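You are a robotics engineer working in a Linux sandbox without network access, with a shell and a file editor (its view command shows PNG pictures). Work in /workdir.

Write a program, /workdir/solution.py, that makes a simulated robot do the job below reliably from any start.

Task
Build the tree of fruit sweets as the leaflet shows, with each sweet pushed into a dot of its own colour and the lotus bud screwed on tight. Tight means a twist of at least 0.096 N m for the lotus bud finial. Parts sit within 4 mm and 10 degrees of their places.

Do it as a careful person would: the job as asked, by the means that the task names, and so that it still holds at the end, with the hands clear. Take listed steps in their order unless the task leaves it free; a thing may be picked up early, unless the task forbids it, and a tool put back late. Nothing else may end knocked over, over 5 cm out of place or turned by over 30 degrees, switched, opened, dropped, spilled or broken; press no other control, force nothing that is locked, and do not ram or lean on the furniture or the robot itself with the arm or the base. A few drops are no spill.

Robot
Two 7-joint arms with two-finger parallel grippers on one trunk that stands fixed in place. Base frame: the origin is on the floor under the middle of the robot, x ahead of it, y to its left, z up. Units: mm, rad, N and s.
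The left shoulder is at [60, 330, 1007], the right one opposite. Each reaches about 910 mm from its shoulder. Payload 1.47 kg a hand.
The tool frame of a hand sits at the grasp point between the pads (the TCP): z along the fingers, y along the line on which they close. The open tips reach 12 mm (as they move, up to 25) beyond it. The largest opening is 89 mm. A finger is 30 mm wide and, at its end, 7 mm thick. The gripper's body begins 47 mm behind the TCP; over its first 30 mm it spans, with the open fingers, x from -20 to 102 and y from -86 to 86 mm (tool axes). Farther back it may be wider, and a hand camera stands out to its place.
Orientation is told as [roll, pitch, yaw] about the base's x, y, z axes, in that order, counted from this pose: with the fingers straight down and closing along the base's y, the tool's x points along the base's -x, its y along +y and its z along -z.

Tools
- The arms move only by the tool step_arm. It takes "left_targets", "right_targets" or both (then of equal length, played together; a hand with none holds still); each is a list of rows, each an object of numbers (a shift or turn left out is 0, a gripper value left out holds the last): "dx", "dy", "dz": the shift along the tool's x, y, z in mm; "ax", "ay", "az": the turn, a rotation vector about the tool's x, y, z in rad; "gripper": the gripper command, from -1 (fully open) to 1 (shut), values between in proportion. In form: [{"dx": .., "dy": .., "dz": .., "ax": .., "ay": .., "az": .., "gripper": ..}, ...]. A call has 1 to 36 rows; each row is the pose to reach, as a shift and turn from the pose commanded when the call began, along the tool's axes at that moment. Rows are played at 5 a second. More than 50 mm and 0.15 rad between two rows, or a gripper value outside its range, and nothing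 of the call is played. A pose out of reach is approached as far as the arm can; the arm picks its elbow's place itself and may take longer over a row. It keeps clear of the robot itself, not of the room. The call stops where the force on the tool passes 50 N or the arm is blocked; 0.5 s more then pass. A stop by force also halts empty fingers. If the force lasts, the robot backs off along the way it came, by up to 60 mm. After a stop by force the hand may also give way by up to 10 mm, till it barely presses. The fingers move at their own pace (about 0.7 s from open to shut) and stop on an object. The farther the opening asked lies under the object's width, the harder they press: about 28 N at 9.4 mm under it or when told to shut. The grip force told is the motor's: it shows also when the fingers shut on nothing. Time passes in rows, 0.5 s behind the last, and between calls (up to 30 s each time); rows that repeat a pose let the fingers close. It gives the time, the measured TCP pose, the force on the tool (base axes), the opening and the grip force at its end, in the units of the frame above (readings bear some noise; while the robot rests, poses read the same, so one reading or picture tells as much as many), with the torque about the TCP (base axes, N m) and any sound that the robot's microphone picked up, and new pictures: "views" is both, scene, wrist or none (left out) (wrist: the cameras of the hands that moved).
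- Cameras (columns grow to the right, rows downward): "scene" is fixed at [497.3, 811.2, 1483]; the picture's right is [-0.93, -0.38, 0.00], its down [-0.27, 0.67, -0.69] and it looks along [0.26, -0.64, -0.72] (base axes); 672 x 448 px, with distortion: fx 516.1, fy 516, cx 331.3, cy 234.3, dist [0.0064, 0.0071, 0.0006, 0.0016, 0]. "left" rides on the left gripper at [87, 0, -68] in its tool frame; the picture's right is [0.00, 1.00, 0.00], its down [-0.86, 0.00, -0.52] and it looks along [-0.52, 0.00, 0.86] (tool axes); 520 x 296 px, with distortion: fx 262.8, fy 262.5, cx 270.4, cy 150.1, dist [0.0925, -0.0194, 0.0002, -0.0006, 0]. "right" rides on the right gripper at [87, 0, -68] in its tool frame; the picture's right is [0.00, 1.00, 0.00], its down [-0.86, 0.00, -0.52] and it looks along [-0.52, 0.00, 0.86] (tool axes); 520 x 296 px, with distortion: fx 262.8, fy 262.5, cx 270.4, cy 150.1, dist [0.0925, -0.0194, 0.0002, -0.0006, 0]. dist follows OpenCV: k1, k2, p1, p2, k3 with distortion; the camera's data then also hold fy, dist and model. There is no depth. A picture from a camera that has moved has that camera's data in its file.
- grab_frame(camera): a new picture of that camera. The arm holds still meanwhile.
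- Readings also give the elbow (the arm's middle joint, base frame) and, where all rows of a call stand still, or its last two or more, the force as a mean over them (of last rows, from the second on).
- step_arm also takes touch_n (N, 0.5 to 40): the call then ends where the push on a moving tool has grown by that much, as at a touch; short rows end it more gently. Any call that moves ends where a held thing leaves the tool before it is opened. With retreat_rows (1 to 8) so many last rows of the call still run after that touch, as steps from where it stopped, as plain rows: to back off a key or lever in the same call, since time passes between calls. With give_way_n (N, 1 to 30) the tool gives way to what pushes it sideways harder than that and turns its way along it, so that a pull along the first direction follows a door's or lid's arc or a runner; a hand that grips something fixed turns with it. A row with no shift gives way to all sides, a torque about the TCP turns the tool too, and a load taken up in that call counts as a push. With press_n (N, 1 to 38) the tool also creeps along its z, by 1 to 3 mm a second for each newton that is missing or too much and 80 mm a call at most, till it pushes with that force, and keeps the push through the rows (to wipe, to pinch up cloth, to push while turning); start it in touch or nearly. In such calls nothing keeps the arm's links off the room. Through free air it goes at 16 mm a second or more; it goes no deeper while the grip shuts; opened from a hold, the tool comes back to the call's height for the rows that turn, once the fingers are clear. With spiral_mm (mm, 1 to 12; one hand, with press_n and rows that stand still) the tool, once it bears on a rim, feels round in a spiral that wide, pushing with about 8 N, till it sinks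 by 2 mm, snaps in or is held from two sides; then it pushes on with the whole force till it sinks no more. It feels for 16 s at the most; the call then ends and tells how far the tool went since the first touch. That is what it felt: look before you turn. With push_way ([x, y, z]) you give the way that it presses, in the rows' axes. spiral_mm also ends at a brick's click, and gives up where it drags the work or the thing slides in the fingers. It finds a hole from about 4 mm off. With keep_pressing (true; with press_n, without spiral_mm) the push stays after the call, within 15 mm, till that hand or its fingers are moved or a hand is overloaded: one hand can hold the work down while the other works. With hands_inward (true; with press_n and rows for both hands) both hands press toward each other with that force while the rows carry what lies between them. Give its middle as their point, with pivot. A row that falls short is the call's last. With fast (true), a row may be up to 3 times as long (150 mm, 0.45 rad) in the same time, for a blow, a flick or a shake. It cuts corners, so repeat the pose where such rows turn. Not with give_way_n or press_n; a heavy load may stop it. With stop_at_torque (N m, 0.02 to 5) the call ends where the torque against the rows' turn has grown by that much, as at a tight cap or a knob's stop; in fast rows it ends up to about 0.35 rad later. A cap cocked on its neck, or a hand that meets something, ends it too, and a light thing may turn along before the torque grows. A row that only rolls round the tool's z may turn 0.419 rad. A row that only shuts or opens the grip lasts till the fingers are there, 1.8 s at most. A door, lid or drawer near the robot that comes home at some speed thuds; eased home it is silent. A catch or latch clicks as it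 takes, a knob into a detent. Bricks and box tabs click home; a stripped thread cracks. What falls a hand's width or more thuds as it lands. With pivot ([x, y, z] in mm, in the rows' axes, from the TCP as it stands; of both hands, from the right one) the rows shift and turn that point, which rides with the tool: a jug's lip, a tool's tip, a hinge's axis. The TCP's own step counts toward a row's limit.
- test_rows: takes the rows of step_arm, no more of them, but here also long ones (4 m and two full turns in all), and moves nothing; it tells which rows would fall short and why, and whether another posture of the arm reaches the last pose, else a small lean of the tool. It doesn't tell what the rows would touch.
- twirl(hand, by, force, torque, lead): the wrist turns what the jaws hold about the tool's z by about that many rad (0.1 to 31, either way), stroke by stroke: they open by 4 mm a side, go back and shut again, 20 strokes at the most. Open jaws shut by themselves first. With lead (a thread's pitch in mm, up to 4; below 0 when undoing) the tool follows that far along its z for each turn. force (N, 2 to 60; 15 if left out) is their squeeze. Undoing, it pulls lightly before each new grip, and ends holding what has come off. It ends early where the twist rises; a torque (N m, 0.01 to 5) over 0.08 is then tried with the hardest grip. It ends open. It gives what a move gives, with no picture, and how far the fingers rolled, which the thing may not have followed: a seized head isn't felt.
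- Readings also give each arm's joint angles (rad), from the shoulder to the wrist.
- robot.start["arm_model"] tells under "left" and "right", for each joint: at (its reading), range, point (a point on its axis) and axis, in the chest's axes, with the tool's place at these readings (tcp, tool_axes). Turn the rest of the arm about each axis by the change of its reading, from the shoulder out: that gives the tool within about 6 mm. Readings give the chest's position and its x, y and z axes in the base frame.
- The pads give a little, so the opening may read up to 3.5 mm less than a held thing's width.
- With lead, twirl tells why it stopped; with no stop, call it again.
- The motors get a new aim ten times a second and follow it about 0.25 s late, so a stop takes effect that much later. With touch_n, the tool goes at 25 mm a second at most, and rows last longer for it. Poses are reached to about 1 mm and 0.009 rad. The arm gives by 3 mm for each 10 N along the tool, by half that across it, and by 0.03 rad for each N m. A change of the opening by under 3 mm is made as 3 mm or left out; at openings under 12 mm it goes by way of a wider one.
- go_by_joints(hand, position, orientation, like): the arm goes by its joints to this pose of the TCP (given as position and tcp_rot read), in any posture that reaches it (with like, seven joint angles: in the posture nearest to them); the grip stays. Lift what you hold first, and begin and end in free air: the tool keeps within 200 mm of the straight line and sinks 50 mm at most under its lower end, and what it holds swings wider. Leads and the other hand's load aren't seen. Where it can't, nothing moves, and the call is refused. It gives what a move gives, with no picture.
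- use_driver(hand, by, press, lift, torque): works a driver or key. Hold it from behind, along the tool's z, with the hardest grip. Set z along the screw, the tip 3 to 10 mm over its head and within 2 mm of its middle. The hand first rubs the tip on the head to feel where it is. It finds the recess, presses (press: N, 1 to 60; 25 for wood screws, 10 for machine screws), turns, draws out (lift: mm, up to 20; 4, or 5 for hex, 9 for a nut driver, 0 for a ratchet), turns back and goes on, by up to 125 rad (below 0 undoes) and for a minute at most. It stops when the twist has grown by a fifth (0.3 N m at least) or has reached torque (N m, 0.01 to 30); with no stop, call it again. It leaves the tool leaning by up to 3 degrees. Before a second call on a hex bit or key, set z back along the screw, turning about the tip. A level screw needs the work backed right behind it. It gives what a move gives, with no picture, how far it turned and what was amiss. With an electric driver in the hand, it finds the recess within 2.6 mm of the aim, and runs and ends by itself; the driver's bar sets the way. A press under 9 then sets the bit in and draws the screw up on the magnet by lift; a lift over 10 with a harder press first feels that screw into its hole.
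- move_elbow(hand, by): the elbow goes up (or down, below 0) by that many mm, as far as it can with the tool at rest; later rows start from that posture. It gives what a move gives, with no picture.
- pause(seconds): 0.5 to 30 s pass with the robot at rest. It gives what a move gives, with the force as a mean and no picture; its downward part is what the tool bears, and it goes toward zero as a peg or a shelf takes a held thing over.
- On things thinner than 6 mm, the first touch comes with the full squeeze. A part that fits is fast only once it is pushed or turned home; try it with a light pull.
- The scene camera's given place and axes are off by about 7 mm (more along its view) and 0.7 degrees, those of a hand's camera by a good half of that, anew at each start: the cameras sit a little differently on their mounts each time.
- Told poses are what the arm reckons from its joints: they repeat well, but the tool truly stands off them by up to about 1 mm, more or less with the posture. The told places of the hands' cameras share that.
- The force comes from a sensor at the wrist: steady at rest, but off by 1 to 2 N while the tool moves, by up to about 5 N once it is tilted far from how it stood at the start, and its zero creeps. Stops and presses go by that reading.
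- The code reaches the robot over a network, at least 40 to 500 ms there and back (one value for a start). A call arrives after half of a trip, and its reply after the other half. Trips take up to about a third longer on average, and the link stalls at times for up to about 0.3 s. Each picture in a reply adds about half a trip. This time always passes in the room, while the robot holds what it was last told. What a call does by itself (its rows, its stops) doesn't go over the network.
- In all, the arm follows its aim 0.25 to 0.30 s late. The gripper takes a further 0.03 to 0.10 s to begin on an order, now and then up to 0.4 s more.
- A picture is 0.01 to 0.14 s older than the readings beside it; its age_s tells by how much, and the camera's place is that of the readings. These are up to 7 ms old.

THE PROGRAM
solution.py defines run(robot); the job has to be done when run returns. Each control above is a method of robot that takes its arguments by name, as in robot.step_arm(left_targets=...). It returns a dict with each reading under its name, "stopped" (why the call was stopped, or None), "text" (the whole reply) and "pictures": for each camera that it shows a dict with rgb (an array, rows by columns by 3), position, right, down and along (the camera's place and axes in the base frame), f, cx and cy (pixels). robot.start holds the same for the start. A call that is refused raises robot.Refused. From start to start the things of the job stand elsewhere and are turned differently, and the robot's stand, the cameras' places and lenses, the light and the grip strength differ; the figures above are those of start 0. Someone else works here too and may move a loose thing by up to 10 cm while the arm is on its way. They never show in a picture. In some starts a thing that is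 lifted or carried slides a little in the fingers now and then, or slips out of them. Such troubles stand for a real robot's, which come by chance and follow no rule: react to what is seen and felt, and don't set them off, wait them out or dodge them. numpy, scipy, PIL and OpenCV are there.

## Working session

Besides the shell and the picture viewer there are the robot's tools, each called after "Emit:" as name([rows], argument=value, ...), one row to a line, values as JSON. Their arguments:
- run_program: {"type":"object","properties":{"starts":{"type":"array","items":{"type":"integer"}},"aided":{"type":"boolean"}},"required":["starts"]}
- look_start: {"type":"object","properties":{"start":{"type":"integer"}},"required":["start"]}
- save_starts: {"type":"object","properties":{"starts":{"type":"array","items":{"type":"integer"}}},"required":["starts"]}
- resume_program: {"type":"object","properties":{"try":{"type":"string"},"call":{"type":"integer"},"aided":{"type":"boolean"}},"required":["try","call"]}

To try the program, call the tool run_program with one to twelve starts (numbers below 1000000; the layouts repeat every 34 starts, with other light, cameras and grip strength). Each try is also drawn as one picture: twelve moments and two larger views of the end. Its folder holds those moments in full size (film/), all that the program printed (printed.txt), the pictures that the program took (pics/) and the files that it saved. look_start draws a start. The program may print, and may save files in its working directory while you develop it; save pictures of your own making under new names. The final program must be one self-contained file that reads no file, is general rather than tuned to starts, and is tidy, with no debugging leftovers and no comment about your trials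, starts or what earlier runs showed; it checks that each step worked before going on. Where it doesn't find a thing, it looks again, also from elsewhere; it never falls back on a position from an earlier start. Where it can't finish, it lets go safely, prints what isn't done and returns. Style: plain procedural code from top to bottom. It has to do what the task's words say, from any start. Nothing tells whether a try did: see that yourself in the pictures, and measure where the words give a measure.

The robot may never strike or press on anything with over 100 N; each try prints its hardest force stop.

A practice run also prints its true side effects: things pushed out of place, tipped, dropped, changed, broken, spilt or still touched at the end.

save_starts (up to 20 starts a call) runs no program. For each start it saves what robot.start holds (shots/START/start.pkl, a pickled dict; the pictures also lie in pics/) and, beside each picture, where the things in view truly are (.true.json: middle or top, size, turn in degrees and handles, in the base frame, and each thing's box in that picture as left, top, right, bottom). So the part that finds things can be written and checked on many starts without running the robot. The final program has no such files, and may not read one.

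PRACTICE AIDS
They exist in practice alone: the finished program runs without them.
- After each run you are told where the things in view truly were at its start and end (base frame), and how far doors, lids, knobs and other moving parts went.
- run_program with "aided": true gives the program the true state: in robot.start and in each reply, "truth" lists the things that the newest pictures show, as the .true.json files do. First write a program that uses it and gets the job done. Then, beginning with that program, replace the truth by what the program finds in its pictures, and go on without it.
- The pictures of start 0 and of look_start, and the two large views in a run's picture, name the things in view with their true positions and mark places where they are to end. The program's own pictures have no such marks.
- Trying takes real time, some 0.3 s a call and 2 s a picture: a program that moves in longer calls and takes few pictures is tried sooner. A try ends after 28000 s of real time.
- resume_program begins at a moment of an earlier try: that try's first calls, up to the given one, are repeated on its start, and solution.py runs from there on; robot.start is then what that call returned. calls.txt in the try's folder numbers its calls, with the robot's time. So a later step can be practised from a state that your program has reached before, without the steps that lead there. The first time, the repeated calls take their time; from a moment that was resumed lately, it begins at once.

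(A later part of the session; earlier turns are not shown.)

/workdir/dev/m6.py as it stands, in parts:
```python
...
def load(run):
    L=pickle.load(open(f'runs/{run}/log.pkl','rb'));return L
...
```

Emit:
run_program(starts=[1,5,9,14], aided=true)

```text
start 1: the program ran to its end; ended at 160 s after 89 calls; force stops 0; side effects: chup sweet is still touched; picture: runs/010_start1/film.png
truly, at the start (base frame, mm): gold pedestal middle [747.0, 145.0, 752.0], turned -119.0 degrees; large leaf tier middle [795.0, 374.0, 756.0], turned -83.0 degrees; mango sweet middle [618.0, -97.0, 751.0], turned -94.0 degrees; chilli sweet middle [659.0, -143.0, 754.0], turned -94.0 degrees; mango sweet middle [568.0, -182.0, 751.0], turned -94.0 degrees; chilli sweet middle [612.0, -184.0, 754.0], turned -94.0 degrees; mango sweet middle [574.0, -94.0, 751.0], turned -94.0 degrees; chilli sweet middle [653.0, -231.0, 754.0], turned -94.0 degrees; medium leaf tier middle [852.0, -58.0, 757.0], turned -89.0 degrees; orange sweet middle [620.0, -53.0, 746.0], turned -94.0 degrees; mangosteen sweet middle [661.0, -100.0, 747.0], turned -94.0 degrees; orange sweet middle [609.0, -228.0, 746.0], turned -94.0 degrees; mangosteen sweet middle [571.0, -138.0, 747.0], turned -94.0 degrees; orange sweet middle [664.0, -56.0, 746.0], turned -94.0 degrees; mangosteen sweet middle [565.0, -226.0, 747.0], turned -94.0 degrees; small leaf tier middle [617.0, 318.0, 756.0], turned -90.0 degrees
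truly, at the end (base frame, mm): large leaf tier middle [590.0, 118.0, 808.0], turned -143.0 degrees; mango sweet middle [618.0, -97.0, 751.0], turned -94.0 degrees; chilli sweet middle [659.0, -143.0, 754.0], turned -94.0 degrees; mango sweet middle [568.0, -182.0, 751.0], turned -94.0 degrees; chilli sweet middle [672.0, 128.0, 799.0], turned -86.0 degrees; mango sweet middle [623.0, 193.0, 797.0], turned -25.0 degrees; chilli sweet middle [569.0, 78.0, 887.0], turned -66.0 degrees; medium leaf tier middle [852.0, -58.0, 757.0], turned -89.0 degrees; orange sweet middle [620.0, -53.0, 746.0], turned -94.0 degrees; mangosteen sweet middle [661.0, -100.0, 747.0], turned -94.0 degrees; orange sweet middle [609.0, -228.0, 746.0], turned -94.0 degrees; mangosteen sweet middle [571.0, -138.0, 747.0], turned -94.0 degrees; orange sweet middle [664.0, -56.0, 746.0], turned -94.0 degrees; mangosteen sweet middle [565.0, -226.0, 747.0], turned -94.0 degrees; small leaf tier middle [617.0, 318.0, 756.0], turned -90.0 degrees; rose apple sweet middle [656.0, -187.0, 749.0], turned -94.0 degrees
.5] F [0.0, 0.1, 0.1] T -0.01 w 26.8 0.0 touch 
  #81 150.6 r 1 [ 653.9 -231.9  770.3] [   0.1    4.6 -170.5] F [-0.4, -0.2, 0.3] T -0.01 w 14.4 28.0  
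  #82 look right [chilli sweet [653.0, -232.0, 755.0] yaw -94.0 tilt 1 foot 728.0]
  #83 152.6 r 4 [ 653.2 -232.3  790.5] [   0.1    4.6 -170.5] F [-0.1, -0.2, 0.0] T -0.01 w 14.4 27.5  
  #84 155.9 r 17 [569.9  77.9 906.1] [  -0.1    4.8 -142.7] F [-0.2, -0.2, 0.1] T 0.0 w 14.4 28.2  
> see_closely right large tier real 392
  #85 look right [chilli sweet [569.0, 77.0, 891.0] yaw -66.0 tilt 1 foot 864.0]
  = True [591.3 117.3 772. ] -53.1 err [ 1.3 -0.7] -0.1 foot 772.0
> settle real 394
  #86 157.3 r 7 [569.4  78.5 905. ] [  -0.1    4.8 -142.6] F [0.1, 0.0, -0.1] T -0.01 w 14.4 28.0  
  #87 158.4 r 5 [569.4  78.7 904.1] [  -0.1    4.8 -142.7] F [0.0, -0.1, 0.1] T -0.01 w 14.4 28.5  
  #88 159.5 r 23 [569.3  78.6 902.8] [  -0.1    4.8 -142.6] F [-0.3, -0.3, 0.0] T -0.01 w 14.4 28.0 touch 
Traceback (most recent call last):
  File "solution.py", line 974, in run
    try: _run(Spy(robot))
         ~~~~^^^^^^^^^^^^
  File "solution.py", line 920, in run
    fill_tier(job, name)
    ~~~~~~~~~^^^^^^^^^^^
  File "solution.py", line 869, in fill_tier
    plant_sweet(job, dot)
    ~~~~~~~~~~~^^^^^^^^^^
  File "solution.py", line 953, in g
    out = f(job, *a, **k)
  File "solution.py", line 855, in plant_sweet
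    if settle(job, plan, position_of(job, dot), plan.put, PIN, tries):
       ~~~~~~^^^^^^^^^^^^^^^^^^^^^^^^^^^^^^^^^^^^^^^^^^^^^^^^^^^^^^^^
  File "solution.py", line 953, in g
    out = f(job, *a, **k)
  File "solution.py", line 783, in settle
    short = lower(job, hand, raised(stop, -2.5), travel_in + 6, 6) - 2.5
            ~~~~~^^^^^^^^^^^^^^^^^^^^^^^^^^^^^^^^^^^^^^^^^^^^^^^^^
  File "solution.py", line 539, in lower
    go(job, hand, stop, step=5 if slow > 22 else 2.5, touch_n=touch)
    ~~^^^^^^^^^^^^^^^^^^^^^^^^^^^^^^^^^^^^^^^^^^^^^^^^^^^^^^^^^^^^^^
  File "solution.py", line 490, in go
    job.reply = job.robot.step_arm(**{hand + '_targets': rows}, **options)
                ~~~~~~~~~~~~~~~~~~^^^^^^^^^^^^^^^^^^^^^^^^^^^^^^^^^^^^^^^^
  File "solution.py", line 937, in call
    r = getattr(s.r, name)(**kw); DEV.n += 1; j = DEV.job
Refused: row 1 steps farther than a row can; nothing moved
real 407.6474678516388

start 5: the program ran to its end; ended at 119 s after 54 calls; force stops 0; side effects: none; picture: runs/010_start5/film.png
truly, at the start (base frame, mm): gold pedestal middle [714.0, 140.0, 752.0], turned -54.0 degrees; large leaf tier middle [790.0, 363.0, 756.0], turned -91.0 degrees; mango sweet middle [617.0, -47.0, 751.0], turned -83.0 degrees; chilli sweet middle [666.0, -86.0, 754.0], turned -83.0 degrees; mango sweet middle [585.0, -140.0, 751.0], turned -83.0 degrees; chilli sweet middle [628.0, -135.0, 754.0], turned -83.0 degrees; mango sweet middle [574.0, -53.0, 751.0], turned -83.0 degrees; chilli sweet middle [678.0, -173.0, 754.0], turned -83.0 degrees; medium leaf tier middle [794.0, -120.0, 757.0], turned -84.0 degrees; orange sweet middle [612.0, -4.0, 746.0], turned -83.0 degrees; mangosteen sweet middle [661.0, -42.0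, 747.0], turned -83.0 degrees; orange sweet middle [634.0, -178.0, 746.0], turned -83.0 degrees; mangosteen sweet middle [579.0, -97.0, 747.0], turned -83.0 degrees; orange sweet middle [655.0, 2.0, 746.0], turned -83.0 degrees; mangosteen sweet middle [590.0, -184.0, 747.0], turned -83.0 degrees; small leaf tier middle [601.0, 341.0, 756.0], turned -103.0 degrees
truly, at the end (base frame, mm): gold pedestal middle [714.0, 140.0, 752.0], turned -54.0 degrees; large leaf tier middle [790.0, 363.0, 756.0], turned -91.0 degrees; chilli sweet middle [666.0, -86.0, 754.0], turned -83.0 degrees; chilli sweet middle [628.0, -135.0, 754.0], turned -83.0 degrees; chilli sweet middle [678.0, -173.0, 754.0], turned -83.0 degrees; medium leaf tier middle [794.0, -120.0, 757.0], turned -84.0 degrees; mangosteen sweet middle [661.0, -42.0, 747.0], turned -83.0 degrees; orange sweet middle [634.0, -178.0, 746.0], turned -83.0 degrees; small leaf tier middle [601.0, 341.0, 756.0], turned -103.0 degrees; rose apple sweet middle [672.0, -129.0, 749.0], turned -83.0 degrees; lotus bud finial middle [627.0, 495.0, 744.0], turned -69.0 degrees; leaflet middle [1047.0, 61.0, 853.0], turned -101.0 degrees
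.1] F [0.2, 0.0, 0.4] T -0.01 w 88.8 0.0  
  #18 look left
  #19 45.5 l 11 [ 685.3  125.6 1019.4] [-0.2 -0.3 90.4] F [0.1, -0.2, -0.1] T 0.01 w 88.8 0.1  
  #20 look left
  #21 50.1 l 16 [ 637.9  497.1 1020.4] [  -0.2   28.5 -164. ] F [0.4, 0.0, -0.2] T 0.0 w 88.8 0.0  
  #22 look left
  #23 54.0 l 11 [ 683.7  542.  1020.3] [ -0.1   0.2 127.1] F [0.1, 0.0, -0.2] T 0.01 w 88.8 0.1  
  #24 look left
  #25 57.1 l 7 [ 430.   449.7 1017.1] [ -0.1   0.3 127.2] F [0.2, 0.1, -0.1] T 0.0 w 88.8 0.1  
  #26 60.5 r 13 [ 636.3 -286.  1020. ] [  -0.1   28.5 -175.7] F [-0.2, 0.1, 0.2] T 0.0 w 88.8 0.0  
  #27 look right
  #28 63.6 r 7 [ 429.4 -450.1 1016.5] [  -0.2    0.2 -175.8] F [-0.5, 0.1, 0.4] T 0.0 w 88.8 0.0  
> calibrate left real 128
  #29 67.1 l 12 [760.9 369.5 868.9] [ 0.4 -0.1 45.9] F [0.0, 0.0, 0.2] T 0.0 w 88.8 0.1  
  #30 look left
  #31 70.8 l 11 [761.  369.4 869.9] [ -0.1   0.  114.3] F [0.1, -0.1, 0.1] T 0.01 w 88.8 0.1  
  #32 look left
  #33 74.4 l 11 [761.  369.4 869.8] [   0.1    0.1 -176.7] F [0.1, 0.2, 0.0] T 0.01 w 88.8 0.0  
  #34 look left
  #35 78.0 l 11 [761.2 369.  870.8] [   0.2   -0.2 -108.2] F [0.1, 0.2, 0.0] T 0.0 w 88.8 0.0  
  #36 look left
> search large tier real 160
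  = [792. 362. 720.  -0.]
  #37 85.3 l 23 [762.6 362.6 869.5] [ 0.1 -0.1 81.9] F [0.1, 0.1, -0.2] T 0.0 w 88.8 0.0  
  #38 87.4 l 6 [762.8 360.6 870. ] [ 0.1 -0.1 45.2] F [0.2, 0.0, 0.0] T 0.01 w 88.8 0.0  
  #39 look left
  #40 91.0 l 11 [762.9 360.7 870.3] [  0.1   0.1 113.6] F [0.2, 0.0, -0.2] T 0.01 w 88.8 0.0  
  #41 look left
  #42 94.5 l 11 [762.7 360.8 870.1] [  -0.1   -0.1 -177.2] F [0.1, 0.0, -0.2] T -0.01 w 88.8 0.0  
  #43 look left
  #44 98.2 l 11 [763.1 360.9 869.9] [   0.1   -0.1 -108.9] F [0.1, -0.2, -0.1] T -0.01 w 88.8 0.0  
  #45 look left
> search large tier real 205
  = [792. 362. 720.  -0.]
  #46 105.5 l 23 [763.4 361.  869.3] [ 0.1  0.  81.7] F [0.1, 0.2, -0.2] T 0.01 w 88.8 0.1  
  #47 107.6 l 6 [763.4 360.4 870.6] [ 0.1 -0.2 45.2] F [0.1, -0.2, -0.4] T 0.0 w 88.8 0.1  
  #48 look left
  #49 111.2 l 11 [762.8 361.  870. ] [  0.1   0.  113.6] F [0.1, -0.1, -0.3] T 0.0 w 88.8 0.1  
  #50 look left
  #51 114.9 l 11 [764.  361.  870.3] [  -0.1   -0.1 -177.4] F [0.1, -0.1, -0.2] T 0.01 w 88.8 0.0  
  #52 look left
  #53 118.5 l 11 [763.  360.6 869.8] [   0.2   -0.2 -108.8] F [0.1, -0.1, -0.3] T 0.0 w 88.8 0.1  
  #54 look left
> search large tier real 250
  = [789. 362. 720.  -0.]
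Not done: the left camera cannot be calibrated
real 249.74441742897034

start 9: the program ran to its end; ended at 237 s after 149 calls; force stops 0; side effects: chup sweet is still touched; picture: runs/010_start9/film.png
truly, at the start (base frame, mm): gold pedestal middle [753.0, 191.0, 752.0], turned -109.0 degrees; large leaf tier middle [768.0, 446.0, 756.0], turned -89.0 degrees; mango sweet middle [605.0, -36.0, 751.0], turned -95.0 degrees; chilli sweet middle [645.0, -83.0, 754.0], turned -95.0 degrees; mango sweet middle [554.0, -120.0, 751.0], turned -95.0 degrees; chilli sweet middle [598.0, -124.0, 754.0], turned -95.0 degrees; mango sweet middle [561.0, -32.0, 751.0], turned -95.0 degrees; chilli sweet middle [638.0, -171.0, 754.0], turned -95.0 degrees; medium leaf tier middle [779.0, -7.0, 757.0], turned -104.0 degrees; orange sweet middle [608.0, 8.0, 746.0], turned -95.0 degrees; mangosteen sweet middle [649.0, -39.0, 747.0], turned -95.0 degrees; orange sweet middle [595.0, -167.0, 746.0], turned -95.0 degrees; mangosteen sweet middle [558.0, -76.0, 747.0], turned -95.0 degrees; orange sweet middle [652.0, 5.0, 746.0], turned -95.0 degrees; mangosteen sweet middle [551.0, -164.0, 747.0], turned -95.0 degrees; small leaf tier middle [597.0, 248.0, 756.0], turned -96.0 degrees
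truly, at the end (base frame, mm): large leaf tier middle [576.0, 180.0, 808.0], turned -135.0 degrees; mango sweet middle [605.0, -36.0, 751.0], turned -95.0 degrees; chilli sweet middle [518.0, 239.0, 800.0], turned -88.0 degrees; mango sweet middle [597.0, 259.0, 797.0], turned -42.0 degrees; chilli sweet middle [655.0, 202.0, 799.0], turned -92.0 degrees; mango sweet middle [633.0, 121.0, 796.0], turned -62.0 degrees; chilli sweet middle [567.0, 70.0, 818.0], turned -70.0 degrees; medium leaf tier middle [779.0, -7.0, 757.0], turned -104.0 degrees; orange sweet middle [608.0, 8.0, 746.0], turned -95.0 degrees; mangosteen sweet middle [649.0, -39.0, 747.0], turned -95.0 degrees; orange sweet middle [594.0, -167.0, 746.0], turned -95.0 degrees; mangosteen sweet middle [558.0, -76.0, 747.0], turned -95.0 degrees; orange sweet middle [652.0, 4.0, 746.0], turned -95.0 degrees; mangosteen sweet middle [551.0, -164.0, 747.0], turned -95.0 degrees; small leaf tier middle [616.0, 352.0, 756.0], turned -85.0 degrees; rose apple sweet middle [642.0, -127.0, 749.0], turned -95.0 degrees
4.4 28.0  
  #126 212.7 r 23 [568.7  59.9 889.2] [  -0.1    0.3 -143.1] F [0.0, -0.1, 0.0] T 0.0 w 14.4 28.1 touch 
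  #127 213.6 r 1 [568.7  61.1 885.9] [  -0.1    0.3 -143.1] F [-0.3, -0.2, 0.4] T 0.01 w 14.4 28.0 touch 
  #128 216.3 r 10 [568.6  61.  831.7] [  -0.1    0.3 -143.2] F [0.1, 0.0, 0.1] T 0.0 w 14.4 27.7  
  #129 217.4 r 4 [567.   67.7 836.5] [  -0.1    0.3 -142.7] F [0.2, -0.1, 0.2] T 0.0 w 14.4 27.8  
  #130 218.3 r 2 [566.9  67.7 836.4] [  -0.1    0.3 -142.6] F [0.2, -0.2, 0.1] T 0.0 w 14.4 27.1  
  #131 219.4 r 13 [568.1  67.7 833.9] [  -0.1    0.3 -142.6] F [0.1, -0.2, 0.0] T 0.01 w 14.4 27.9 touch 
  #132 220.5 r 2 [567.7  67.7 832.1] [  -0.1    0.3 -142.6] F [0.2, -0.4, 0.1] T 0.0 w 14.4 27.5  
  #133 221.4 r 3 [566.5  68.8 832.3] [  -0.1    0.3 -142.6] F [0.0, -0.3, 0.3] T 0.0 w 14.4 28.1  
  #134 222.5 r 12 [566.8  69.  831. ] [   0.2    0.7 -142.6] F [-0.1, -0.2, 0.2] T 0.0 w 14.4 28.0 touch 
  #135 223.6 r 2 [566.7  68.8 831.9] [   0.2    0.7 -142.6] F [0.0, 0.0, 0.1] T 0.0 w 14.4 28.3  
  #136 224.5 r 3 [566.6  69.5 831.9] [  -0.2    0.9 -142.6] F [0.2, -0.1, 0.2] T 0.0 w 14.4 27.6  
  #137 225.7 r 12 [566.5  69.8 829.9] [  -0.2    0.8 -142.6] F [0.1, -0.2, 0.0] T 0.01 w 14.4 28.2 touch 
  #138 226.8 r 2 [566.9  69.6 832.1] [  -0.2    0.8 -142.6] F [0.2, -0.3, 0.1] T 0.0 w 14.4 27.2  
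  #139 227.7 r 3 [566.8  69.6 831.9] [  -0.2    0.8 -142.6] F [0.1, -0.2, 0.2] T 0.0 w 14.4 28.1  
  #140 228.8 r 12 [567.8  68.7 830.8] [  -0.2    0.8 -142.6] F [0.4, -0.1, 0.2] T 0.0 w 14.4 27.6 touch 
  #141 229.9 r 2 [567.9  68.7 831.9] [  -0.2    0.8 -142.6] F [0.2, -0.2, 0.0] T 0.0 w 14.4 27.3  
  #142 230.8 r 3 [567.9  68.7 831.8] [  -0.2    0.8 -142.6] F [0.1, -0.1, 0.0] T 0.0 w 14.4 27.9  
  #143 231.9 r 13 [568.9  69.  830.9] [   0.     1.3 -143.1] F [0.2, 0.0, 0.1] T 0.01 w 14.4 27.8 touch 
  #144 233.1 r 2 [569.1  68.9 832. ] [   0.     1.3 -143.1] F [0.2, 0.1, 0.0] T 0.01 w 14.4 28.1  
  #145 234.0 r 3 [568.2  68.8 831.8] [   0.     1.3 -143.1] F [0.1, -0.1, -0.1] T 0.01 w 14.4 28.0  
  #146 235.1 r 12 [568.3  69.9 830. ] [   0.     1.3 -143.1] F [0.0, -0.1, -0.1] T 0.0 w 14.4 27.7 touch 
  #147 236.2 r 2 [567.8  69.8 832.9] [   0.     1.3 -143.1] F [-0.1, -0.2, -0.2] T 0.01 w 14.4 27.4  
  = False right tilt 0
  #148 look right [chilli sweet [567.0, 70.0, 818.0] yaw -70.0 tilt 2 foot 791.0]
  #149 look scene [chilli sweet [567.0, 70.0, 818.0] yaw -70.0 tilt 2 foot 791.0]
Not done: a chilli does not go into its dot
real 701.5708484649658

start 14: the program ran to its end; ended at 138 s after 71 calls; force stops 0; side effects: none; picture: runs/010_start14/film.png
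truly, at the start (base frame, mm): gold pedestal middle [709.0, 133.0, 752.0], turned -109.0 degrees; large leaf tier middle [812.0, 383.0, 756.0], turned -89.0 degrees; mango sweet middle [625.0, -48.0, 751.0], turned -102.0 degrees; chilli sweet middle [659.0, -100.0, 754.0], turned -102.0 degrees; mango sweet middle [564.0, -125.0, 751.0], turned -102.0 degrees; chilli sweet middle [607.0, -134.0, 754.0], turned -102.0 degrees; mango sweet middle [582.0, -39.0, 751.0], turned -102.0 degrees; chilli sweet middle [642.0, -186.0, 754.0], turned -102.0 degrees; medium leaf tier middle [824.0, -47.0, 757.0], turned -96.0 degrees; orange sweet middle [634.0, -5.0, 746.0], turned -102.0 degrees; mangosteen sweet middle [668.0, -57.0, 747.0], turned -102.0 degrees; orange sweet middle [598.0, -177.0, 746.0], turned -102.0 degrees; mangosteen sweet middle [573.0, -82.0, 747.0], turned -102.0 degrees; orange sweet middle [677.0, -14.0, 746.0], turned -102.0 degrees; mangosteen sweet middle [555.0, -168.0, 747.0], turned -102.0 degrees; small leaf tier middle [589.0, 351.0, 756.0], turned -77.0 degrees
truly, at the end (base frame, mm): large leaf tier middle [576.0, 179.0, 808.0], turned -75.0 degrees; mango sweet middle [656.0, 200.0, 796.0], turned -47.0 degrees; chilli sweet middle [652.0, 163.0, 796.0], turned 61.0 degrees; mango sweet middle [582.0, -39.0, 751.0], turned -102.0 degrees; medium leaf tier middle [824.0, -47.0, 757.0], turned -96.0 degrees; orange sweet middle [634.0, -5.0, 746.0], turned -102.0 degrees; mangosteen sweet middle [555.0, -168.0, 747.0], turned -102.0 degrees; small leaf tier middle [589.0, 351.0, 756.0], turned -77.0 degrees; rose apple sweet middle [591.0, 4.0, 749.0], turned -102.0 degrees; lotus bud finial middle [568.0, 491.0, 744.0], turned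 -123.0 degrees; drying block middle [616.0, -91.0, 731.0], turned -102.0 degrees
 -125.2  808. ] [  0.1  -0.1 112.1] F [0.0, 0.0, 0.0] T 0.0 w 32.5 0.1  
  #51 104.0 l 9 [ 564.8 -124.6  769.3] [  0.1  -0.1 112.1] F [0.0, -0.3, -0.2] T 0.0 w 32.5 0.1 touch 
  #52 105.3 l 1 [ 564.5 -124.7  769.4] [  0.1  -0.1 112.1] F [0.0, -0.1, 0.2] T -0.01 w 18.8 27.3  
  #53 look left [mango sweet [565.0, -125.0, 752.0] yaw -102.0 tilt 3 foot 728.0]
  #54 107.5 l 4 [ 564.8 -125.2  789.3] [  0.1  -0.1 112.1] F [-0.1, -0.2, -0.3] T 0.0 w 18.5 27.7  
  #55 111.4 l 15 [654.9 201.  884.6] [  0.    0.3 167.7] F [-0.1, 0.0, -0.1] T 0.0 w 18.5 27.9  
> see_closely left large tier real 266
  #56 look left [mango sweet [656.0, 201.0, 867.0] yaw -47.0 tilt 2 foot 843.0]
  = True [577.  179.5 772. ] 15.0 err [1.  0.5] -0.0 foot 772.0
> settle real 269
  #57 113.8 l 5 [656.5 200.8 831.5] [  0.    0.2 167.7] F [0.1, -0.1, -0.1] T -0.01 w 18.5 28.1  
  #58 116.7 l 10 [655.6 200.4 814.4] [  0.    0.1 167.7] F [-0.2, 0.1, 0.5] T -0.01 w 18.5 27.8 touch stopped in row 10 (left hand): the force on the tool changed by as much as was asked; the commanded pose now lies on the row's line, as far along as the tool got
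  = True left tilt 0
  #59 118.0 l 1 [655.6 200.4 814.3] [  0.    0.1 167.7] F [-0.1, -0.2, 0.2] T -0.01 w 32.0 0.1  
  #60 119.6 l 4 [655.6 200.3 874.5] [  0.    0.2 167.7] F [0.2, -0.1, -0.1] T 0.0 w 32.0 0.0  
  #61 look left
> plant_sweet ('large tier', 1) real 296
  #62 124.8 l 14 [ 607.8 -134.2  831.6] [  0.1   9.  157. ] F [0.0, -0.1, -0.1] T 0.01 w 26.8 0.2  
> see_closely left block real 306
  #63 look left
  = True [617.  -91.3 720. ] -12.1 err [ 0.9 -0.3]
  #64 126.9 l 3 [ 608.9 -134.6  809.5] [  0.1   9.  157. ] F [0.2, -0.1, -0.3] T -0.01 w 26.8 0.1  
  #65 129.6 l 9 [ 609.1 -134.4  771.1] [  0.2   9.3 157. ] F [0.0, -0.3, -0.1] T 0.01 w 26.8 0.1 touch 
  #66 130.9 l 1 [ 609.1 -134.5  771.5] [  0.2   9.4 157. ] F [0.2, -0.5, 0.7] T 0.0 w 14.5 28.1  
  #67 look left [chilli sweet [608.0, -133.0, 755.0] yaw -101.0 tilt 2 foot 728.0]
  #68 133.1 l 4 [ 609.2 -134.5  791.3] [  0.1   9.3 157. ] F [0.2, -0.1, -0.2] T 0.0 w 14.5 27.9  
  #69 136.6 l 16 [599.6 247.6 905.6] [  0.    9.4 171.7] F [0.2, -0.5, -0.6] T 0.0 w 0.0 22.6  stopped in row 13 (left hand): the held thing left the tool; the commanded pose is now the measured one heard: thud
  #70 look left [chilli sweet [652.0, 163.0, 796.0] yaw 61.0 tilt 91 foot 785.0]
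  #71 look scene [chilli sweet [652.0, 163.0, 796.0] yaw 61.0 tilt 91 foot 785.0]
Not done: a sweet was dropped
real 346.0714542865753
```

```bash
cd /workdir && cut -c1-260 runs/010_start1/printed.txt | sed 's/the force on the tool changed.*/TOUCH/' | head -130
```

```text
> survey real 0
> search pedestal real 1
  = [750. 143. 720.   0.]
> search large tier real 2
  = [804.  377.  720.    0.1]
> search medium tier real 3
  = [858. -58. 720.  -0.]
> search small tier real 4
  = [618. 317. 720.   0.]
> search block real 4
  = [ 615.  -139.   720.    -0.1]
> search bud real 5
  = [660. 518. 720.   0.]
  #1 5.2 r 14 [ 429.8 -450.7 1017.4] [  0.1  -0.1 -94.3] F [-0.2, 0.0, 0.0] T 0.0 w 88.8 0.1  
> calibrate left real 16
  #2 8.3 l 11 [763.1 375.  870.1] [ 0.1  0.1 46. ] F [-0.1, 0.0, 0.1] T 0.0 w 88.8 0.0  
  #3 look left
  #4 11.7 l 11 [763.  374.3 870.6] [  0.   -0.1 115. ] F [-0.1, 0.0, 0.0] T 0.0 w 88.8 0.0  
  #5 look left
  #6 15.0 l 11 [763.2 374.4 870.2] [  -0.1    0.  -176.3] F [-0.2, 0.0, -0.1] T 0.0 w 88.8 0.1  
  #7 look left
  #8 18.3 l 11 [763.4 374.2 870.1] [   0.1    0.1 -107.7] F [-0.1, 0.1, 0.0] T 0.0 w 88.8 0.1  
  #9 look left
  mount [0.3 0.3 3.2 1.1 3.1 1.4]
> stand_pedestal real 45
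  #10 23.6 l 15 [750.  142.8 856.7] [  0.3   9.4 150.1] F [0.0, -0.2, -0.2] T 0.0 w 37.6 0.1  
> see_pedestal left real 53
> see_closely left pedestal real 53
  #11 look left
  = True [747.9 144.9 720. ] 0.0 err [ 0.9 -0.1] 29.0 foot 720.0
  = False [747.9 144.9 720. ] -25.0 err [ 0.9 -0.1] 4.0 foot 720.0
  #12 26.1 l 6 [749.1 145.3 856. ] [   0.1    9.1 -175.1] F [0.1, -0.1, -0.3] T 0.01 w 37.6 0.0  
> see_pedestal left real 59
> see_closely left pedestal real 59
  #13 look left
  = True [748.3 145.3 720. ] -25.0 err [1.3 0.3] 4.0 foot 720.0
  = True [748.3 145.3 720. ] -29.0 err [1.3 0.3] 0.0 foot 720.0
  #14 28.0 l 3 [748.5 145.5 833. ] [   0.     9.  -178.9] F [-0.2, -0.3, 0.0] T 0.01 w 37.6 0.1  
  #15 30.4 l 8 [749.5 145.4 800.5] [  -0.1    9.4 -178.9] F [-0.1, -0.2, -0.1] T 0.02 w 37.6 0.1 touch 
  #16 31.8 l 1 [749.4 148.  801. ] [  -0.3    9.4 -178.8] F [-1.0, 2.4, 0.4] T 0.03 w 17.2 27.8  
  #17 33.4 l 4 [747.8 145.3 802.3] [  -0.2    9.2 -178.9] F [0.0, 0.0, -13.2] T 0.0 w 17.2 27.7  
  #18 37.1 l 15 [592.4 120.4 811.5] [  0.    9.  158.3] F [-0.1, 0.0, -12.9] T 0.0 w 17.2 28.2  
  #19 39.0 l 5 [593.  120.1 802.1] [  0.    8.9 158.4] F [-0.1, -0.2, -12.8] T 0.01 w 17.2 27.9  
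  #20 40.2 l 1 [593.1 120.  802.8] [  0.1   9.4 158.3] F [0.0, -0.2, -0.1] T 0.0 w 37.9 0.0  
  #21 41.8 l 4 [593.  120.3 857.7] [  0.1   9.4 158.4] F [0.0, -0.1, -0.1] T 0.0 w 37.9 0.1  
  #22 43.1 l 3 [591.8 120.4 853.3] [ -0.1   0.1 158.3] F [-0.1, 0.0, -0.2] T 0.01 w 37.9 0.0  
> see_pedestal left real 96
> see_closely left pedestal real 96
  #23 look left
  = True [590.  117.9 720. ] -51.6 err [ 0.  -0.1] 0.4 foot 720.0
  = True [590.  117.9 720. ] -52.0 err [ 0.  -0.1] 0.0 foot 720.0
> stack_tier large tier real 97
  #24 46.3 l 9 [798.6 376.1 837.4] [   0.    13.6 -168.1] F [0.0, 0.0, -0.3] T 0.0 w 61.9 0.1  
> see_closely left large tier real 102
  #25 look left
  = True [795.4 374.2 720. ] 7.2 err [0.4 0.2] 0.2 foot 720.0
  #26 48.0 l 3 [799.4 374.7 816.3] [   0.    13.8 -167.7] F [0.0, -0.2, -0.1] T 0.02 w 61.9 0.3  
  #27 51.0 l 11 [799.  374.6 767.7] [   0.    13.8 -167.7] F [-0.1, -0.2, 0.0] T 0.01 w 61.9 0.1 touch 
  #28 52.9 l 1 [799.4 374.9 768.1] [   0.    13.8 -168.1] F [-0.3, -0.2, 0.5] T 0.04 w 39.6 27.6  
  #29 54.5 l 4 [799.8 375.  779.6] [   0.    13.9 -168.1] F [0.1, -0.1, -3.1] T 0.0 w 39.6 28.2  
  #30 look left [large leaf tier [795.0, 373.0, 768.0] yaw -83.0 tilt 0 foot 731.0]
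  #31 58.4 l 14 [592.9 115.  849.9] [  0.   14.  132.9] F [-0.1, -0.2, -3.0] T 0.01 w 39.6 27.8  
  #32 look left [large leaf tier [589.0, 119.0, 838.0] yaw -142.0 tilt 0 foot 801.0]
> settle real 131
  #33 59.9 l 2 [593.5 115.1 836.9] [  0.1  14.  132.9] F [0.0, -0.1, -3.0] T 0.01 w 39.6 28.0  
  #34 62.8 l 9 [593.1 114.5 820.2] [  0.   13.5 132.9] F [0.1, 0.0, -1.8] T 0.01 w 39.6 28.6 touch stopped in row 9 (left hand): TOUCH
  = True left tilt 14
  #35 63.9 l 1 [593.2 114.5 820.3] [ -0.1  13.5 132.8] F [0.0, -0.1, 0.0] T 0.01 w 62.4 0.1  
  #36 65.5 l 4 [593.9 114.8 889.9] [ -0.1  13.5 132.8] F [-0.2, -0.2, -0.3] T 0.01 w 62.4 0.0  
> see_closely left large tier real 146
  #37 look left
  = True [589.6 118.3 772. ] -52.0 err [-0.4  0.3] 0.0 foot 772.0
> calibrate right real 147
  #38 68.8 l 10 [ 429.9  449.8 1016.8] [  0.1   0.2 132.9] F [-0.1, -0.1, 0.0] T 0.0 w 62.4 0.1  
  #39 72.5 r 14 [570.9 102.8 922.4] [ 0.   0.1 -2.1] F [-0.1, -0.2, 0.5] T -0.02 w 88.8 0.1  
  #40 look right
  #41 75.9 r 11 [571.2 102.  921.6] [  0.    0.  -71.2] F [0.0, -0.5, 0.3] T -0.01 w 88.8 0.1  
  #42 look right
  #43 79.2 r 11 [570.8 102.1 921.9] [   0.     0.2 -139.8] F [-0.5, -0.4, 0.2] T 0.0 w 88.8 0.1  
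  #44 look right
  #45 82.5 r 11 [570.4 102.3 922.1] [  0.    0.1 151.5] F [-0.2, -0.4, 0.4] T -0.01 w 88.8 0.0  
  #46 look right
  mount [-0.3 -2.2  3.3 -0.9 -0.1  0.1]
> plant_sweet ('large tier', 2) real 181
  #47 88.9 r 14 [ 429.4 -450.4 1017.6] [  0.    0.1 151.5] F [-0.3, -0.2, 0.2] T -0.01 w 88.8 0.2  
  #48 93.3 l 17 [574.1 -91.9 829.1] [ 0.2  0.1 97.8] F [-0.1, -0.1, 0.1] T 0.01 w 32.4 0.0  
> see_closely left block real 205
  #49 look left
  = True [ 614.3 -139.3  720. ] -3.8 err [-0.4  1.4]
  #50 95.1 l 3 [573.  -92.5 806.7] [-0.2 -0.2 97.3] F [-0.2, -0.1, 0.0] T 0.0 w 32.4 0.1  
  #51 97.6 l 9 [573.9 -92.4 769. ] [-0.2 -0.2 97.8] F [-0.1, 0.0, -0.1] T 0.01 w 32.4 0.0 touch 
  #52 98.8 l 1 [573.9 -92.5 769.2] [-0.2 -0.2 97.8] F [-0.1, 0.0, 0.2] T 0.0 w 18.4 27.3  
  #53 look left [mango sweet [574.0, -94.0, 752.0] yaw -93.0 tilt 0 foot 728.0]
  #54 100.7 l 4 [573.3 -92.7 788.5] [ 0.3  0.  97.8] F [-0.1, -0.1, -0.4] T 0.0 w 18.4 28.0  
  #55 104.9 l 17 [622.  193.2 883.4] [  0.2   0.1 166.1] F [0.0, -0.1, -0.1] T 0.01 w 18.4 27.8  
> see_closely left large tier real 245
  #56 look left [mango sweet [623.0, 193.0, 866.0] yaw -25.0 tilt 0 foot 842.0]
  = True [590.1 118.6 772. ] -52.0 err [0.1 0.6] 0.0 foot 772.0
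> settle real 247
  #57 107.0 l 5 [620.7 195.3 831.9] [  0.2   0.  166.1] F [0.0, 0.0, -0.1] T 0.0 w 18.4 28.0  
  #58 109.8 l 10 [621.5 193.8 814.2] [ -0.2  -0.2 166.6] F [-1.3, 0.0, 3.9] T 0.01 w 18.4 28.2 touch 
  = True left tilt 0
  #59 111.4 l 1 [621.4 193.9 814.1] [ -0.3  -0.2 166.6] F [-0.1, 0.0, 0.0] T 0.0 w 31.9 0.2  
  #60 113.0 l 4 [620.6 193.8 872.2] [ -0.3  -0.2 166.6] F [0.0, 0.0, -0.1] T 0.0 w 31.9 0.0  
  #61 look left
> plant_sweet ('large tier', 1) real 273
  #62 118.2 l 15 [ 612.2 -183.4  832.1] [  0.2  18.3 154.2] F [0.1, -0.3, -0.1] T 0.02 w 26.8 0.0  
> see_closely left block real 285
  #63 look left
  = True [ 614.7 -140.1  720. ] -3.7 err [0.  0.6]
  #64 120.0 l 3 [ 612.4 -185.   810.7] [ -0.2  18.7 154.1] F [-0.1, -0.2, -0.1] T 0.02 w 26.8 0.0  
  #65 122.6 l 9 [ 612.8 -184.3  772.7] [  0.2  18.4 154.2] F [0.1, -0.3, 0.0] T 0.02 w 26.8 0.1 touch 
  #66 124.0 l 1 [ 612.8 -184.2  772.8] [  0.2  18.4 154.2] F [0.1, -0.3, -0.1] T 0.02 w 14.4 28.2  
  #67 look left [chilli sweet [612.0, -184.0, 755.0] yaw -94.0 tilt 0 foot 728.0]
  #68 125.9 l 4 [ 613.  -184.2  792.6] [  0.2  18.3 154.2] F [0.1, -0.3, -0.2] T 0.01 w 14.4 28.2  
  #69 129.7 l 15 [672.  129.8 888.6] [ -0.2  18.5 161.7] F [0.1, -0.4, -0.2] T 0.02 w 14.4 28.3  
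> see_closely left large tier real 319
  #70 look left [chilli sweet [671.0, 130.0, 870.0] yaw -86.0 tilt 1 foot 844.0]
  = True [590.3 118.2 772. ] -52.7 err [0.3 0.2] 0.3 foot 772.0
> settle real 321
  #71 131.9 l 5 [672.8 128.1 835.4] [ -0.2  18.5 161.7] F [0.1, -0.4, -0.2] T 0.02 w 14.4 28.2  
  #72 134.7 l 10 [673.  127.4 817.9] [  0.2  18.2 162.3] F [-1.7, -0.1, 3.1] T 0.01 w 14.4 27.9 touch 
  = True left tilt 18
  #73 135.8 l 1 [672.5 128.4 816. ] [  0.1  18.2 162.3] F [-1.5, -0.1, 2.3] T 0.05 w 27.1 0.0  
  #74 137.4 l 4 [673.4 128.2 875.8] [  0.1  18.2 162.3] F [0.1, -0.2, -0.3] T 0.01 w 26.8 0.0  
  #75 look left
> plant_sweet ('large tier', 3) real 344
  #76 141.4 l 13 [ 429.9  450.  1016.9] [  0.    0.2 161.8] F [0.2, -0.3, 0.0] T 0.01 w 26.8 0.0  
  #77 144.6 r 12 [ 653.7 -230.9  829.7] [   0.1    4.6 -170.5] F [-0.3, 0.2, -0.1] T -0.01 w 26.8 0.1  
> see_closely right block real 356
```

View /workdir/runs/010_start14/film.png

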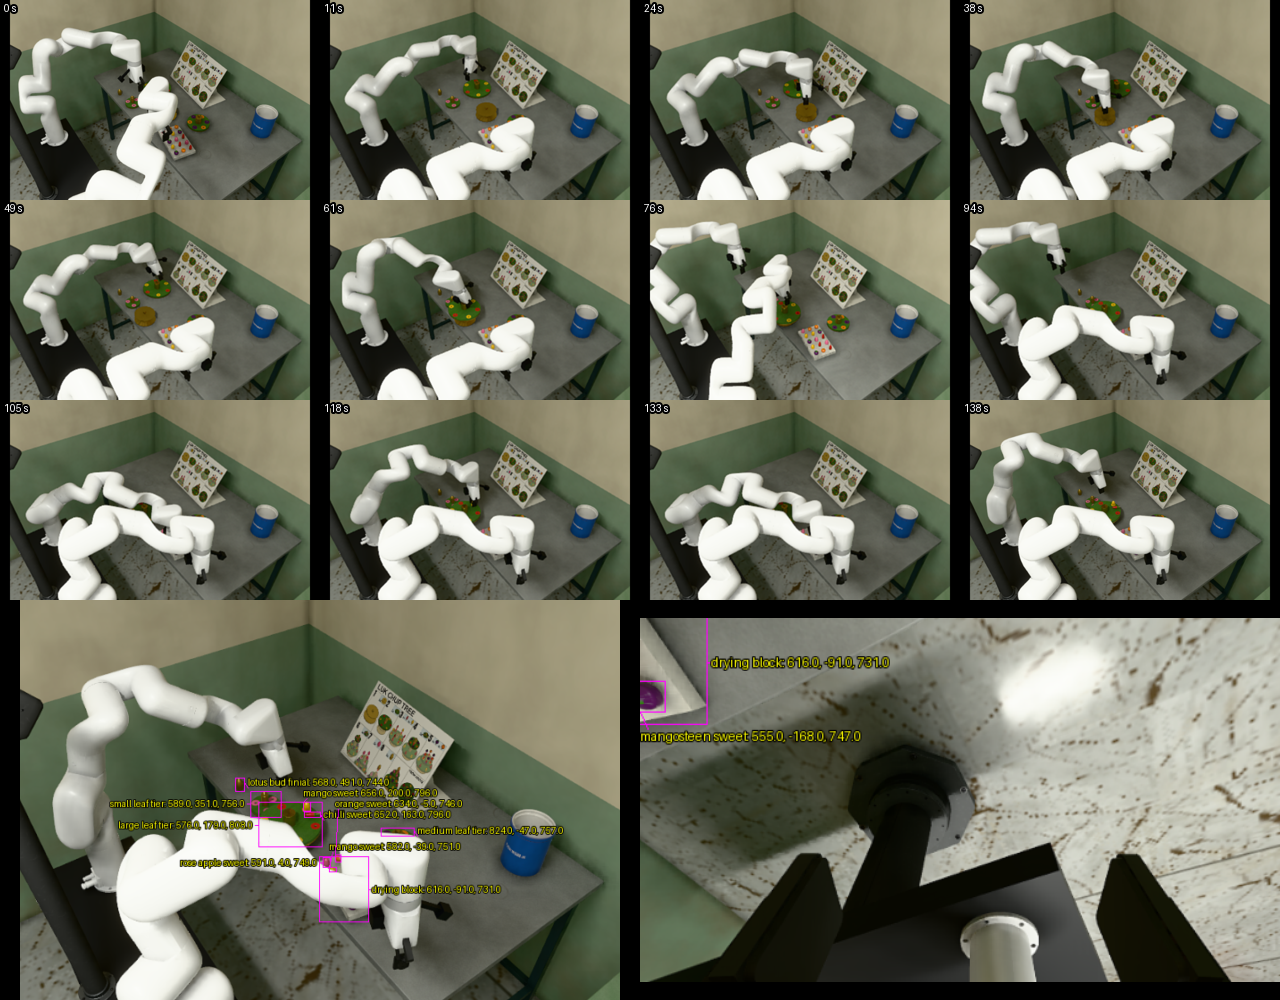

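```bash
cd /workdir && cat > dev/jl.py <<'EOF'
import pickle,sys,numpy as np,os
sys.path[:0]=['src']
np.set_printoptions(suppress=True,precision=2,linewidth=220)
L=pickle.load(open(f'runs/{sys.argv[1]}/log.pkl','rb'))
h=sys.argv[2]
a=int(sys.argv[3]) if len(sys.argv)>3 else 0; b=int(sys.argv[4]) if len(sys.argv)>4 else 9999
for i,(n,kw,r,st) in enumerate(L):
    if a<=i<=b and (h+'_targets' in kw or kw.get('hand')==h or i==0):
        extra=[l for l in r['text'].split('\n') if not l.startswith(('left_','right_','time','chest','truth'))]
        print(i,np.array(r[h+'_position']).round(0),np.degrees(r[h+'_tcp_rot']).round(0),np.array(r[h+'_joint angles']),np.array(r[h+'_elbow']).round(0),str(extra)[:230] if i else '')
EOF
python dev/jl.py 010_start1 right; python dev/jl.py 010_start9 right 0 131;  python - <<'EOF'
import pickle
d=pickle.load(open('/workdir/shots/0/start.pkl','rb'))
print(d['arm_model'])
EOF
```

```text
0 [ 426. -181. 1025.] [0. 0. 0.] [ 1.43 -0.47 -0.87  2.15 -0.36  1.33 -2.43] [  84. -438. 1283.] 
1 [ 430. -451. 1017.] [  0.  -0. -94.] [ 0.78 -0.53 -0.9   2.18 -0.42  1.33 -1.44] [   3. -444. 1276.] ["right joints allow a turn about the tool's z of: [4.887, -2.269]"]
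39 [571. 103. 922.] [ 0.  0. -2.] [ 0.99  0.83 -0.53  1.03  0.39  1.36 -2.57] [ 219. -138. 1170.] ["right joints allow a turn about the tool's z of: [5.76, -0.524]"]
41 [571. 102. 922.] [  0.   0. -71.] [ 1.08  0.89 -0.73  1.03  0.56  1.4  -1.44] [ 209. -124. 1162.] ["right joints allow a turn about the tool's z of: [4.538, -1.745]"]
43 [571. 102. 922.] [   0.    0. -140.] [ 1.15  0.94 -0.89  1.03  0.69  1.44 -0.29] [ 202. -113. 1153.] ["right joints allow a turn about the tool's z of: [3.491, -2.967]"]
45 [570. 102. 922.] [  0.   0. 151.] [ 1.2   1.01 -1.06  1.01  0.83  1.5   0.86] [ 197. -102. 1141.] ["right joints allow a turn about the tool's z of: [2.269, -4.189]"]
47 [ 429. -450. 1018.] [  0.   0. 151.] [ 1.84  0.48 -2.32  2.19  0.36  1.31 -0.13] [  70. -221. 1284.] ["right joints allow a turn about the tool's z of: [3.84, -3.142]"]
77 [ 654. -231.  830.] [   0.    5. -171.] [ 2.57 -0.78 -2.22  1.69 -0.75  0.97  0.45] [ 275. -418. 1193.] ["right joints allow a turn about the tool's z of: [2.793, -3.665]"]
79 [ 654. -232.  809.] [   0.    5. -171.] [ 2.58 -0.81 -2.24  1.7  -0.78  0.93  0.47] [ 281. -420. 1185.] ["right joints allow a turn about the tool's z of: [2.793, -3.665]"]
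80 [ 654. -232.  771.] [   0.    5. -171.] [ 2.61 -0.88 -2.29  1.7  -0.84  0.88  0.5 ] [ 293. -422. 1168.] ["right joints allow a turn about the tool's z of: [2.793, -3.665]"]
81 [ 654. -232.  770.] [   0.    5. -171.] [ 2.61 -0.88 -2.29  1.7  -0.85  0.88  0.5 ] [ 293. -422. 1168.] ["right joints allow a turn about the tool's z of: [2.793, -3.665]"]
83 [ 653. -232.  790.] [   0.    5. -171.] [ 2.59 -0.85 -2.26  1.71 -0.82  0.91  0.49] [ 287. -422. 1176.] ["right joints allow a turn about the tool's z of: [2.793, -3.665]"]
84 [570.  78. 906.] [  -0.    5. -143.] [ 3.06 -1.24 -1.6   1.29 -1.29  1.56  0.57] [ 341. -300. 1100.] ['right hand out of reach, approached as far as the arm can: row 12 (row 12: joint 1 at its end (1 is at the shoulder); short by 23.0 mm and 0.035 rad)', "right joints allow a turn about the tool's z of: [2.443, -3.491]"]
86 [569.  78. 905.] [  -0.    5. -143.] [ 3.06 -1.26 -1.57  1.29 -1.32  1.58  0.57] [ 343. -300. 1096.] ['right hand out of reach, approached as far as the arm can: row 1 (row 1: joint 1 at its end (1 is at the shoulder); short by 12.0 mm and 0.017 rad)', "right joints allow a turn about the tool's z of: [2.443, -3.491]"]
87 [569.  79. 904.] [  -0.    5. -143.] [ 3.06 -1.26 -1.58  1.29 -1.32  1.58  0.57] [ 343. -300. 1095.] ['right hand out of reach, approached as far as the arm can: row 1 (row 1: joint 1 at its end (1 is at the shoulder); short by 16.0 mm and 0.017 rad)', "right joints allow a turn about the tool's z of: [2.443, -3.491]"]
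88 [569.  79. 903.] [  -0.    5. -143.] [ 3.06 -1.24 -1.61  1.3  -1.29  1.55  0.57] [ 341. -300. 1100.] ['right hand out of reach, approached as far as the arm can: row 2 (row 2: joint 1 at its end (1 is at the shoulder); short by 4.0 mm and 0.0 rad)', "right joints allow a turn about the tool's z of: [2.443, -3.491]"]
0 [ 436. -155. 1066.] [ 0. -0. -0.] [ 1.5  -0.38 -0.89  1.98 -0.3   1.42 -2.44] [  95. -411. 1291.] 
1 [ 430. -450. 1017.] [  0.   0. -94.] [ 0.8  -0.55 -0.91  2.18 -0.43  1.34 -1.42] [   3. -449. 1274.] ["right joints allow a turn about the tool's z of: [4.887, -2.269]"]
49 [551. 157. 923.] [ 0. -0.  2.] [ 0.99  0.97 -0.52  0.78  0.43  1.46 -2.55] [ 228. -120. 1134.] ["right joints allow a turn about the tool's z of: [5.76, -0.524]"]
51 [552. 157. 922.] [ -0.  -0. -66.] [ 1.02  1.   -0.62  0.75  0.51  1.5  -1.37] [ 228. -116. 1128.] ["right joints allow a turn about the tool's z of: [4.538, -1.745]"]
53 [552. 157. 922.] [   0.    0. -135.] [ 1.07  1.04 -0.78  0.74  0.65  1.52 -0.21] [ 223. -110. 1123.] ["right joints allow a turn about the tool's z of: [3.316, -2.967]"]
55 [552. 157. 922.] [  0.   0. 156.] [ 1.1   1.08 -0.92  0.74  0.78  1.56  0.96] [ 220. -105. 1117.] ["right joints allow a turn about the tool's z of: [2.094, -4.189]"]
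57 [ 430. -451. 1016.] [ -0.   0. 156.] [ 1.97  0.42 -2.41  2.19  0.29  1.28 -0.15] [  60. -240. 1291.] ["right joints allow a turn about the tool's z of: [4.014, -3.142]"]
115 [ 638. -171.  829.] [   0.    0. -165.] [ 2.74 -0.8  -2.26  1.61 -0.68  1.07  0.41] [ 290. -384. 1188.] ["right joints allow a turn about the tool's z of: [2.793, -3.665]"]
117 [ 640. -170.  806.] [   0.    0. -165.] [ 2.75 -0.84 -2.28  1.61 -0.72  1.03  0.42] [ 297. -385. 1178.] ["right joints allow a turn about the tool's z of: [2.793, -3.665]"]
118 [ 639. -171.  770.] [  -0.   -0. -165.] [ 2.77 -0.9  -2.31  1.61 -0.76  0.98  0.44] [ 308. -387. 1161.] ["right joints allow a turn about the tool's z of: [2.793, -3.665]"]
119 [ 639. -171.  770.] [  -0.   -0. -165.] [ 2.77 -0.9  -2.31  1.61 -0.76  0.98  0.44] [ 308. -387. 1161.] ["right joints allow a turn about the tool's z of: [2.793, -3.665]"]
121 [ 639. -172.  790.] [   0.   -0. -165.] [ 2.75 -0.87 -2.29  1.61 -0.74  1.02  0.43] [ 303. -387. 1170.] ["right joints allow a turn about the tool's z of: [2.793, -3.665]"]
122 [569.  55. 905.] [  -0.    0. -143.] [ 3.06 -1.27 -1.55  1.25 -1.29  1.68  0.54] [ 343. -301. 1093.] ['right hand out of reach, approached as far as the arm can: row 10 (row 10: joint 1 at its end (1 is at the shoulder); short by 6.0 mm and 0.017 rad)', "right joints allow a turn about the tool's z of: [2.443, -3.491]"]
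124 [568.  58. 899.] [  -0.    0. -143.] [ 3.06 -1.28 -1.56  1.26 -1.29  1.66  0.55] [ 344. -301. 1092.] ['right hand out of reach, approached as far as the arm can: row 1 (row 1: joint 1 at its end (1 is at the shoulder); short by 6.0 mm and 0.0 rad)', "right joints allow a turn about the tool's z of: [2.443, -3.491]"]
125 [568.  59. 896.] [  -0.    0. -143.] [ 3.06 -1.28 -1.57  1.26 -1.3   1.66  0.55] [ 344. -300. 1090.] ['right hand out of reach, approached as far as the arm can: row 1 (row 1: joint 1 at its end (1 is at the shoulder); short by 11.0 mm and 0.017 rad)', "right joints allow a turn about the tool's z of: [2.443, -3.491]"]
126 [569.  60. 889.] [  -0.    0. -143.] [ 3.06 -1.32 -1.54  1.26 -1.34  1.67  0.55] [ 346. -300. 1082.] ['right hand out of reach, approached as far as the arm can: row 4 (row 4: joint 1 at its end (1 is at the shoulder); short by 4.0 mm and 0.0 rad)', "right joints allow a turn about the tool's z of: [2.443, -3.491]"]
127 [569.  61. 886.] [  -0.    0. -143.] [ 3.07 -1.32 -1.55  1.26 -1.34  1.66  0.56] [ 347. -299. 1081.] ['right hand out of reach, approached as far as the arm can: row 1 (row 1: joint 1 at its end (1 is at the shoulder); short by 41.0 mm and 0.035 rad)', "right joints allow a turn about the tool's z of: [2.443, -3.491]"]
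128 [569.  61. 832.] [  -0.    0. -143.] [ 3.04 -1.38 -1.61  1.32 -1.38  1.58  0.58] [ 352. -306. 1059.] ["right joints allow a turn about the tool's z of: [2.443, -3.491]"]
129 [567.  68. 836.] [  -0.    0. -143.] [ 3.06 -1.38 -1.6   1.3  -1.38  1.58  0.57] [ 351. -300. 1061.] ['right hand out of reach, approached as far as the arm can: row 1 (row 1: joint 1 at its end (1 is at the shoulder); short by 5.0 mm and 0.0 rad)', "right joints allow a turn about the tool's z of: [2.443, -3.491]"]
130 [567.  68. 836.] [  -0.    0. -143.] [ 3.06 -1.38 -1.6   1.3  -1.38  1.58  0.57] [ 351. -300. 1061.] ['right hand out of reach, approached as far as the arm can: row 1 (row 1: joint 1 at its end (1 is at the shoulder); short by 19.0 mm and 0.035 rad)', "right joints allow a turn about the tool's z of: [2.443, -3.491]"]
131 [568.  68. 834.] [  -0.    0. -143.] [ 3.07 -1.38 -1.61  1.29 -1.38  1.58  0.56] [ 351. -299. 1060.] ['right hand out of reach, approached as far as the arm can: row 2 (row 2: joint 1 at its end (1 is at the shoulder); short by 4.0 mm and 0.0 rad)', "right joints allow a turn about the tool's z of: [2.443, -3.491]"]
{'left': {'at': [0.65851, -0.37559, -0.27175, 2.14292, -0.10123, 1.3631, -2.71591], 'range': [[-3.05433, 3.05433], [-2.02458, 2.05949], [-3.05433, 3.05433], [-0.05236, 3.15905], [-3.05433, 3.05433], [-1.65806, 3.10669], [-3.05433, 3.05433]], 'point': [[60.0, 330.0, 0.0], [60.0, 330.0, 0.0], [-25.0, 395.8, 272.6], [20.8, 378.1, 291.1], [343.7, 240.2, 295.8], [343.7, 240.2, 295.8], [412.9, 208.9, 198.8]], 'axis': [[0.0, 0.0, -1.0], [0.612, 0.7909, 0.0], [0.2901, -0.2245, -0.9303], [0.3921, 0.9147, -0.0985], [-0.891, 0.4042, 0.2066], [0.4132, 0.9106, 0.0004], [0.0001, -0.0005, 1.0]], 'slides': [False, False, False, False, False, False, False], 'tcp': [412.9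, 209.0, 49.0], 'tool_axes': [[-1.0, 0.0003, 0.0001], [0.0003, 1.0, 0.0005], [-0.0001, 0.0005, -1.0]]}, 'right': {'at': [1.42541, -0.52866, -0.83846, 2.10277, -0.38956, 1.42227, -2.41972], 'range': [[-3.05433, 3.05433], [-2.02458, 2.05949], [-3.05433, 3.05433], [-0.05236, 3.15905], [-3.05433, 3.05433], [-1.65806, 3.10669], [-3.05433, 3.05433]], 'point': [[60.0, -330.0, 0.0], [60.0, -330.0, 0.0], [38.6, -476.2, 253.0], [81.6, -451.9, 270.7], [363.5, -243.5, 291.1], [363.5, -243.5, 291.1], [420.7, -193.3, 194.2]], 'axis': [[0.0, 0.0, 1.0], [-0.9894, 0.1449, 0.0], [-0.0731, -0.499, 0.8635], [-0.5685, 0.7322, 0.375], [0.7432, 0.6526, -0.1475], [-0.6599, 0.7514, -0.0006], [0.0008, -0.0001, -1.0]], 'slides': [False, False, False, False, False, False, False], 'tcp': [420.8, -193.3, 44.4], 'tool_axes': [[-1.0, 0.0011, -0.0008], [0.0011, 1.0, -0.0001], [0.0008, -0.0001, -1.0]]}}
```

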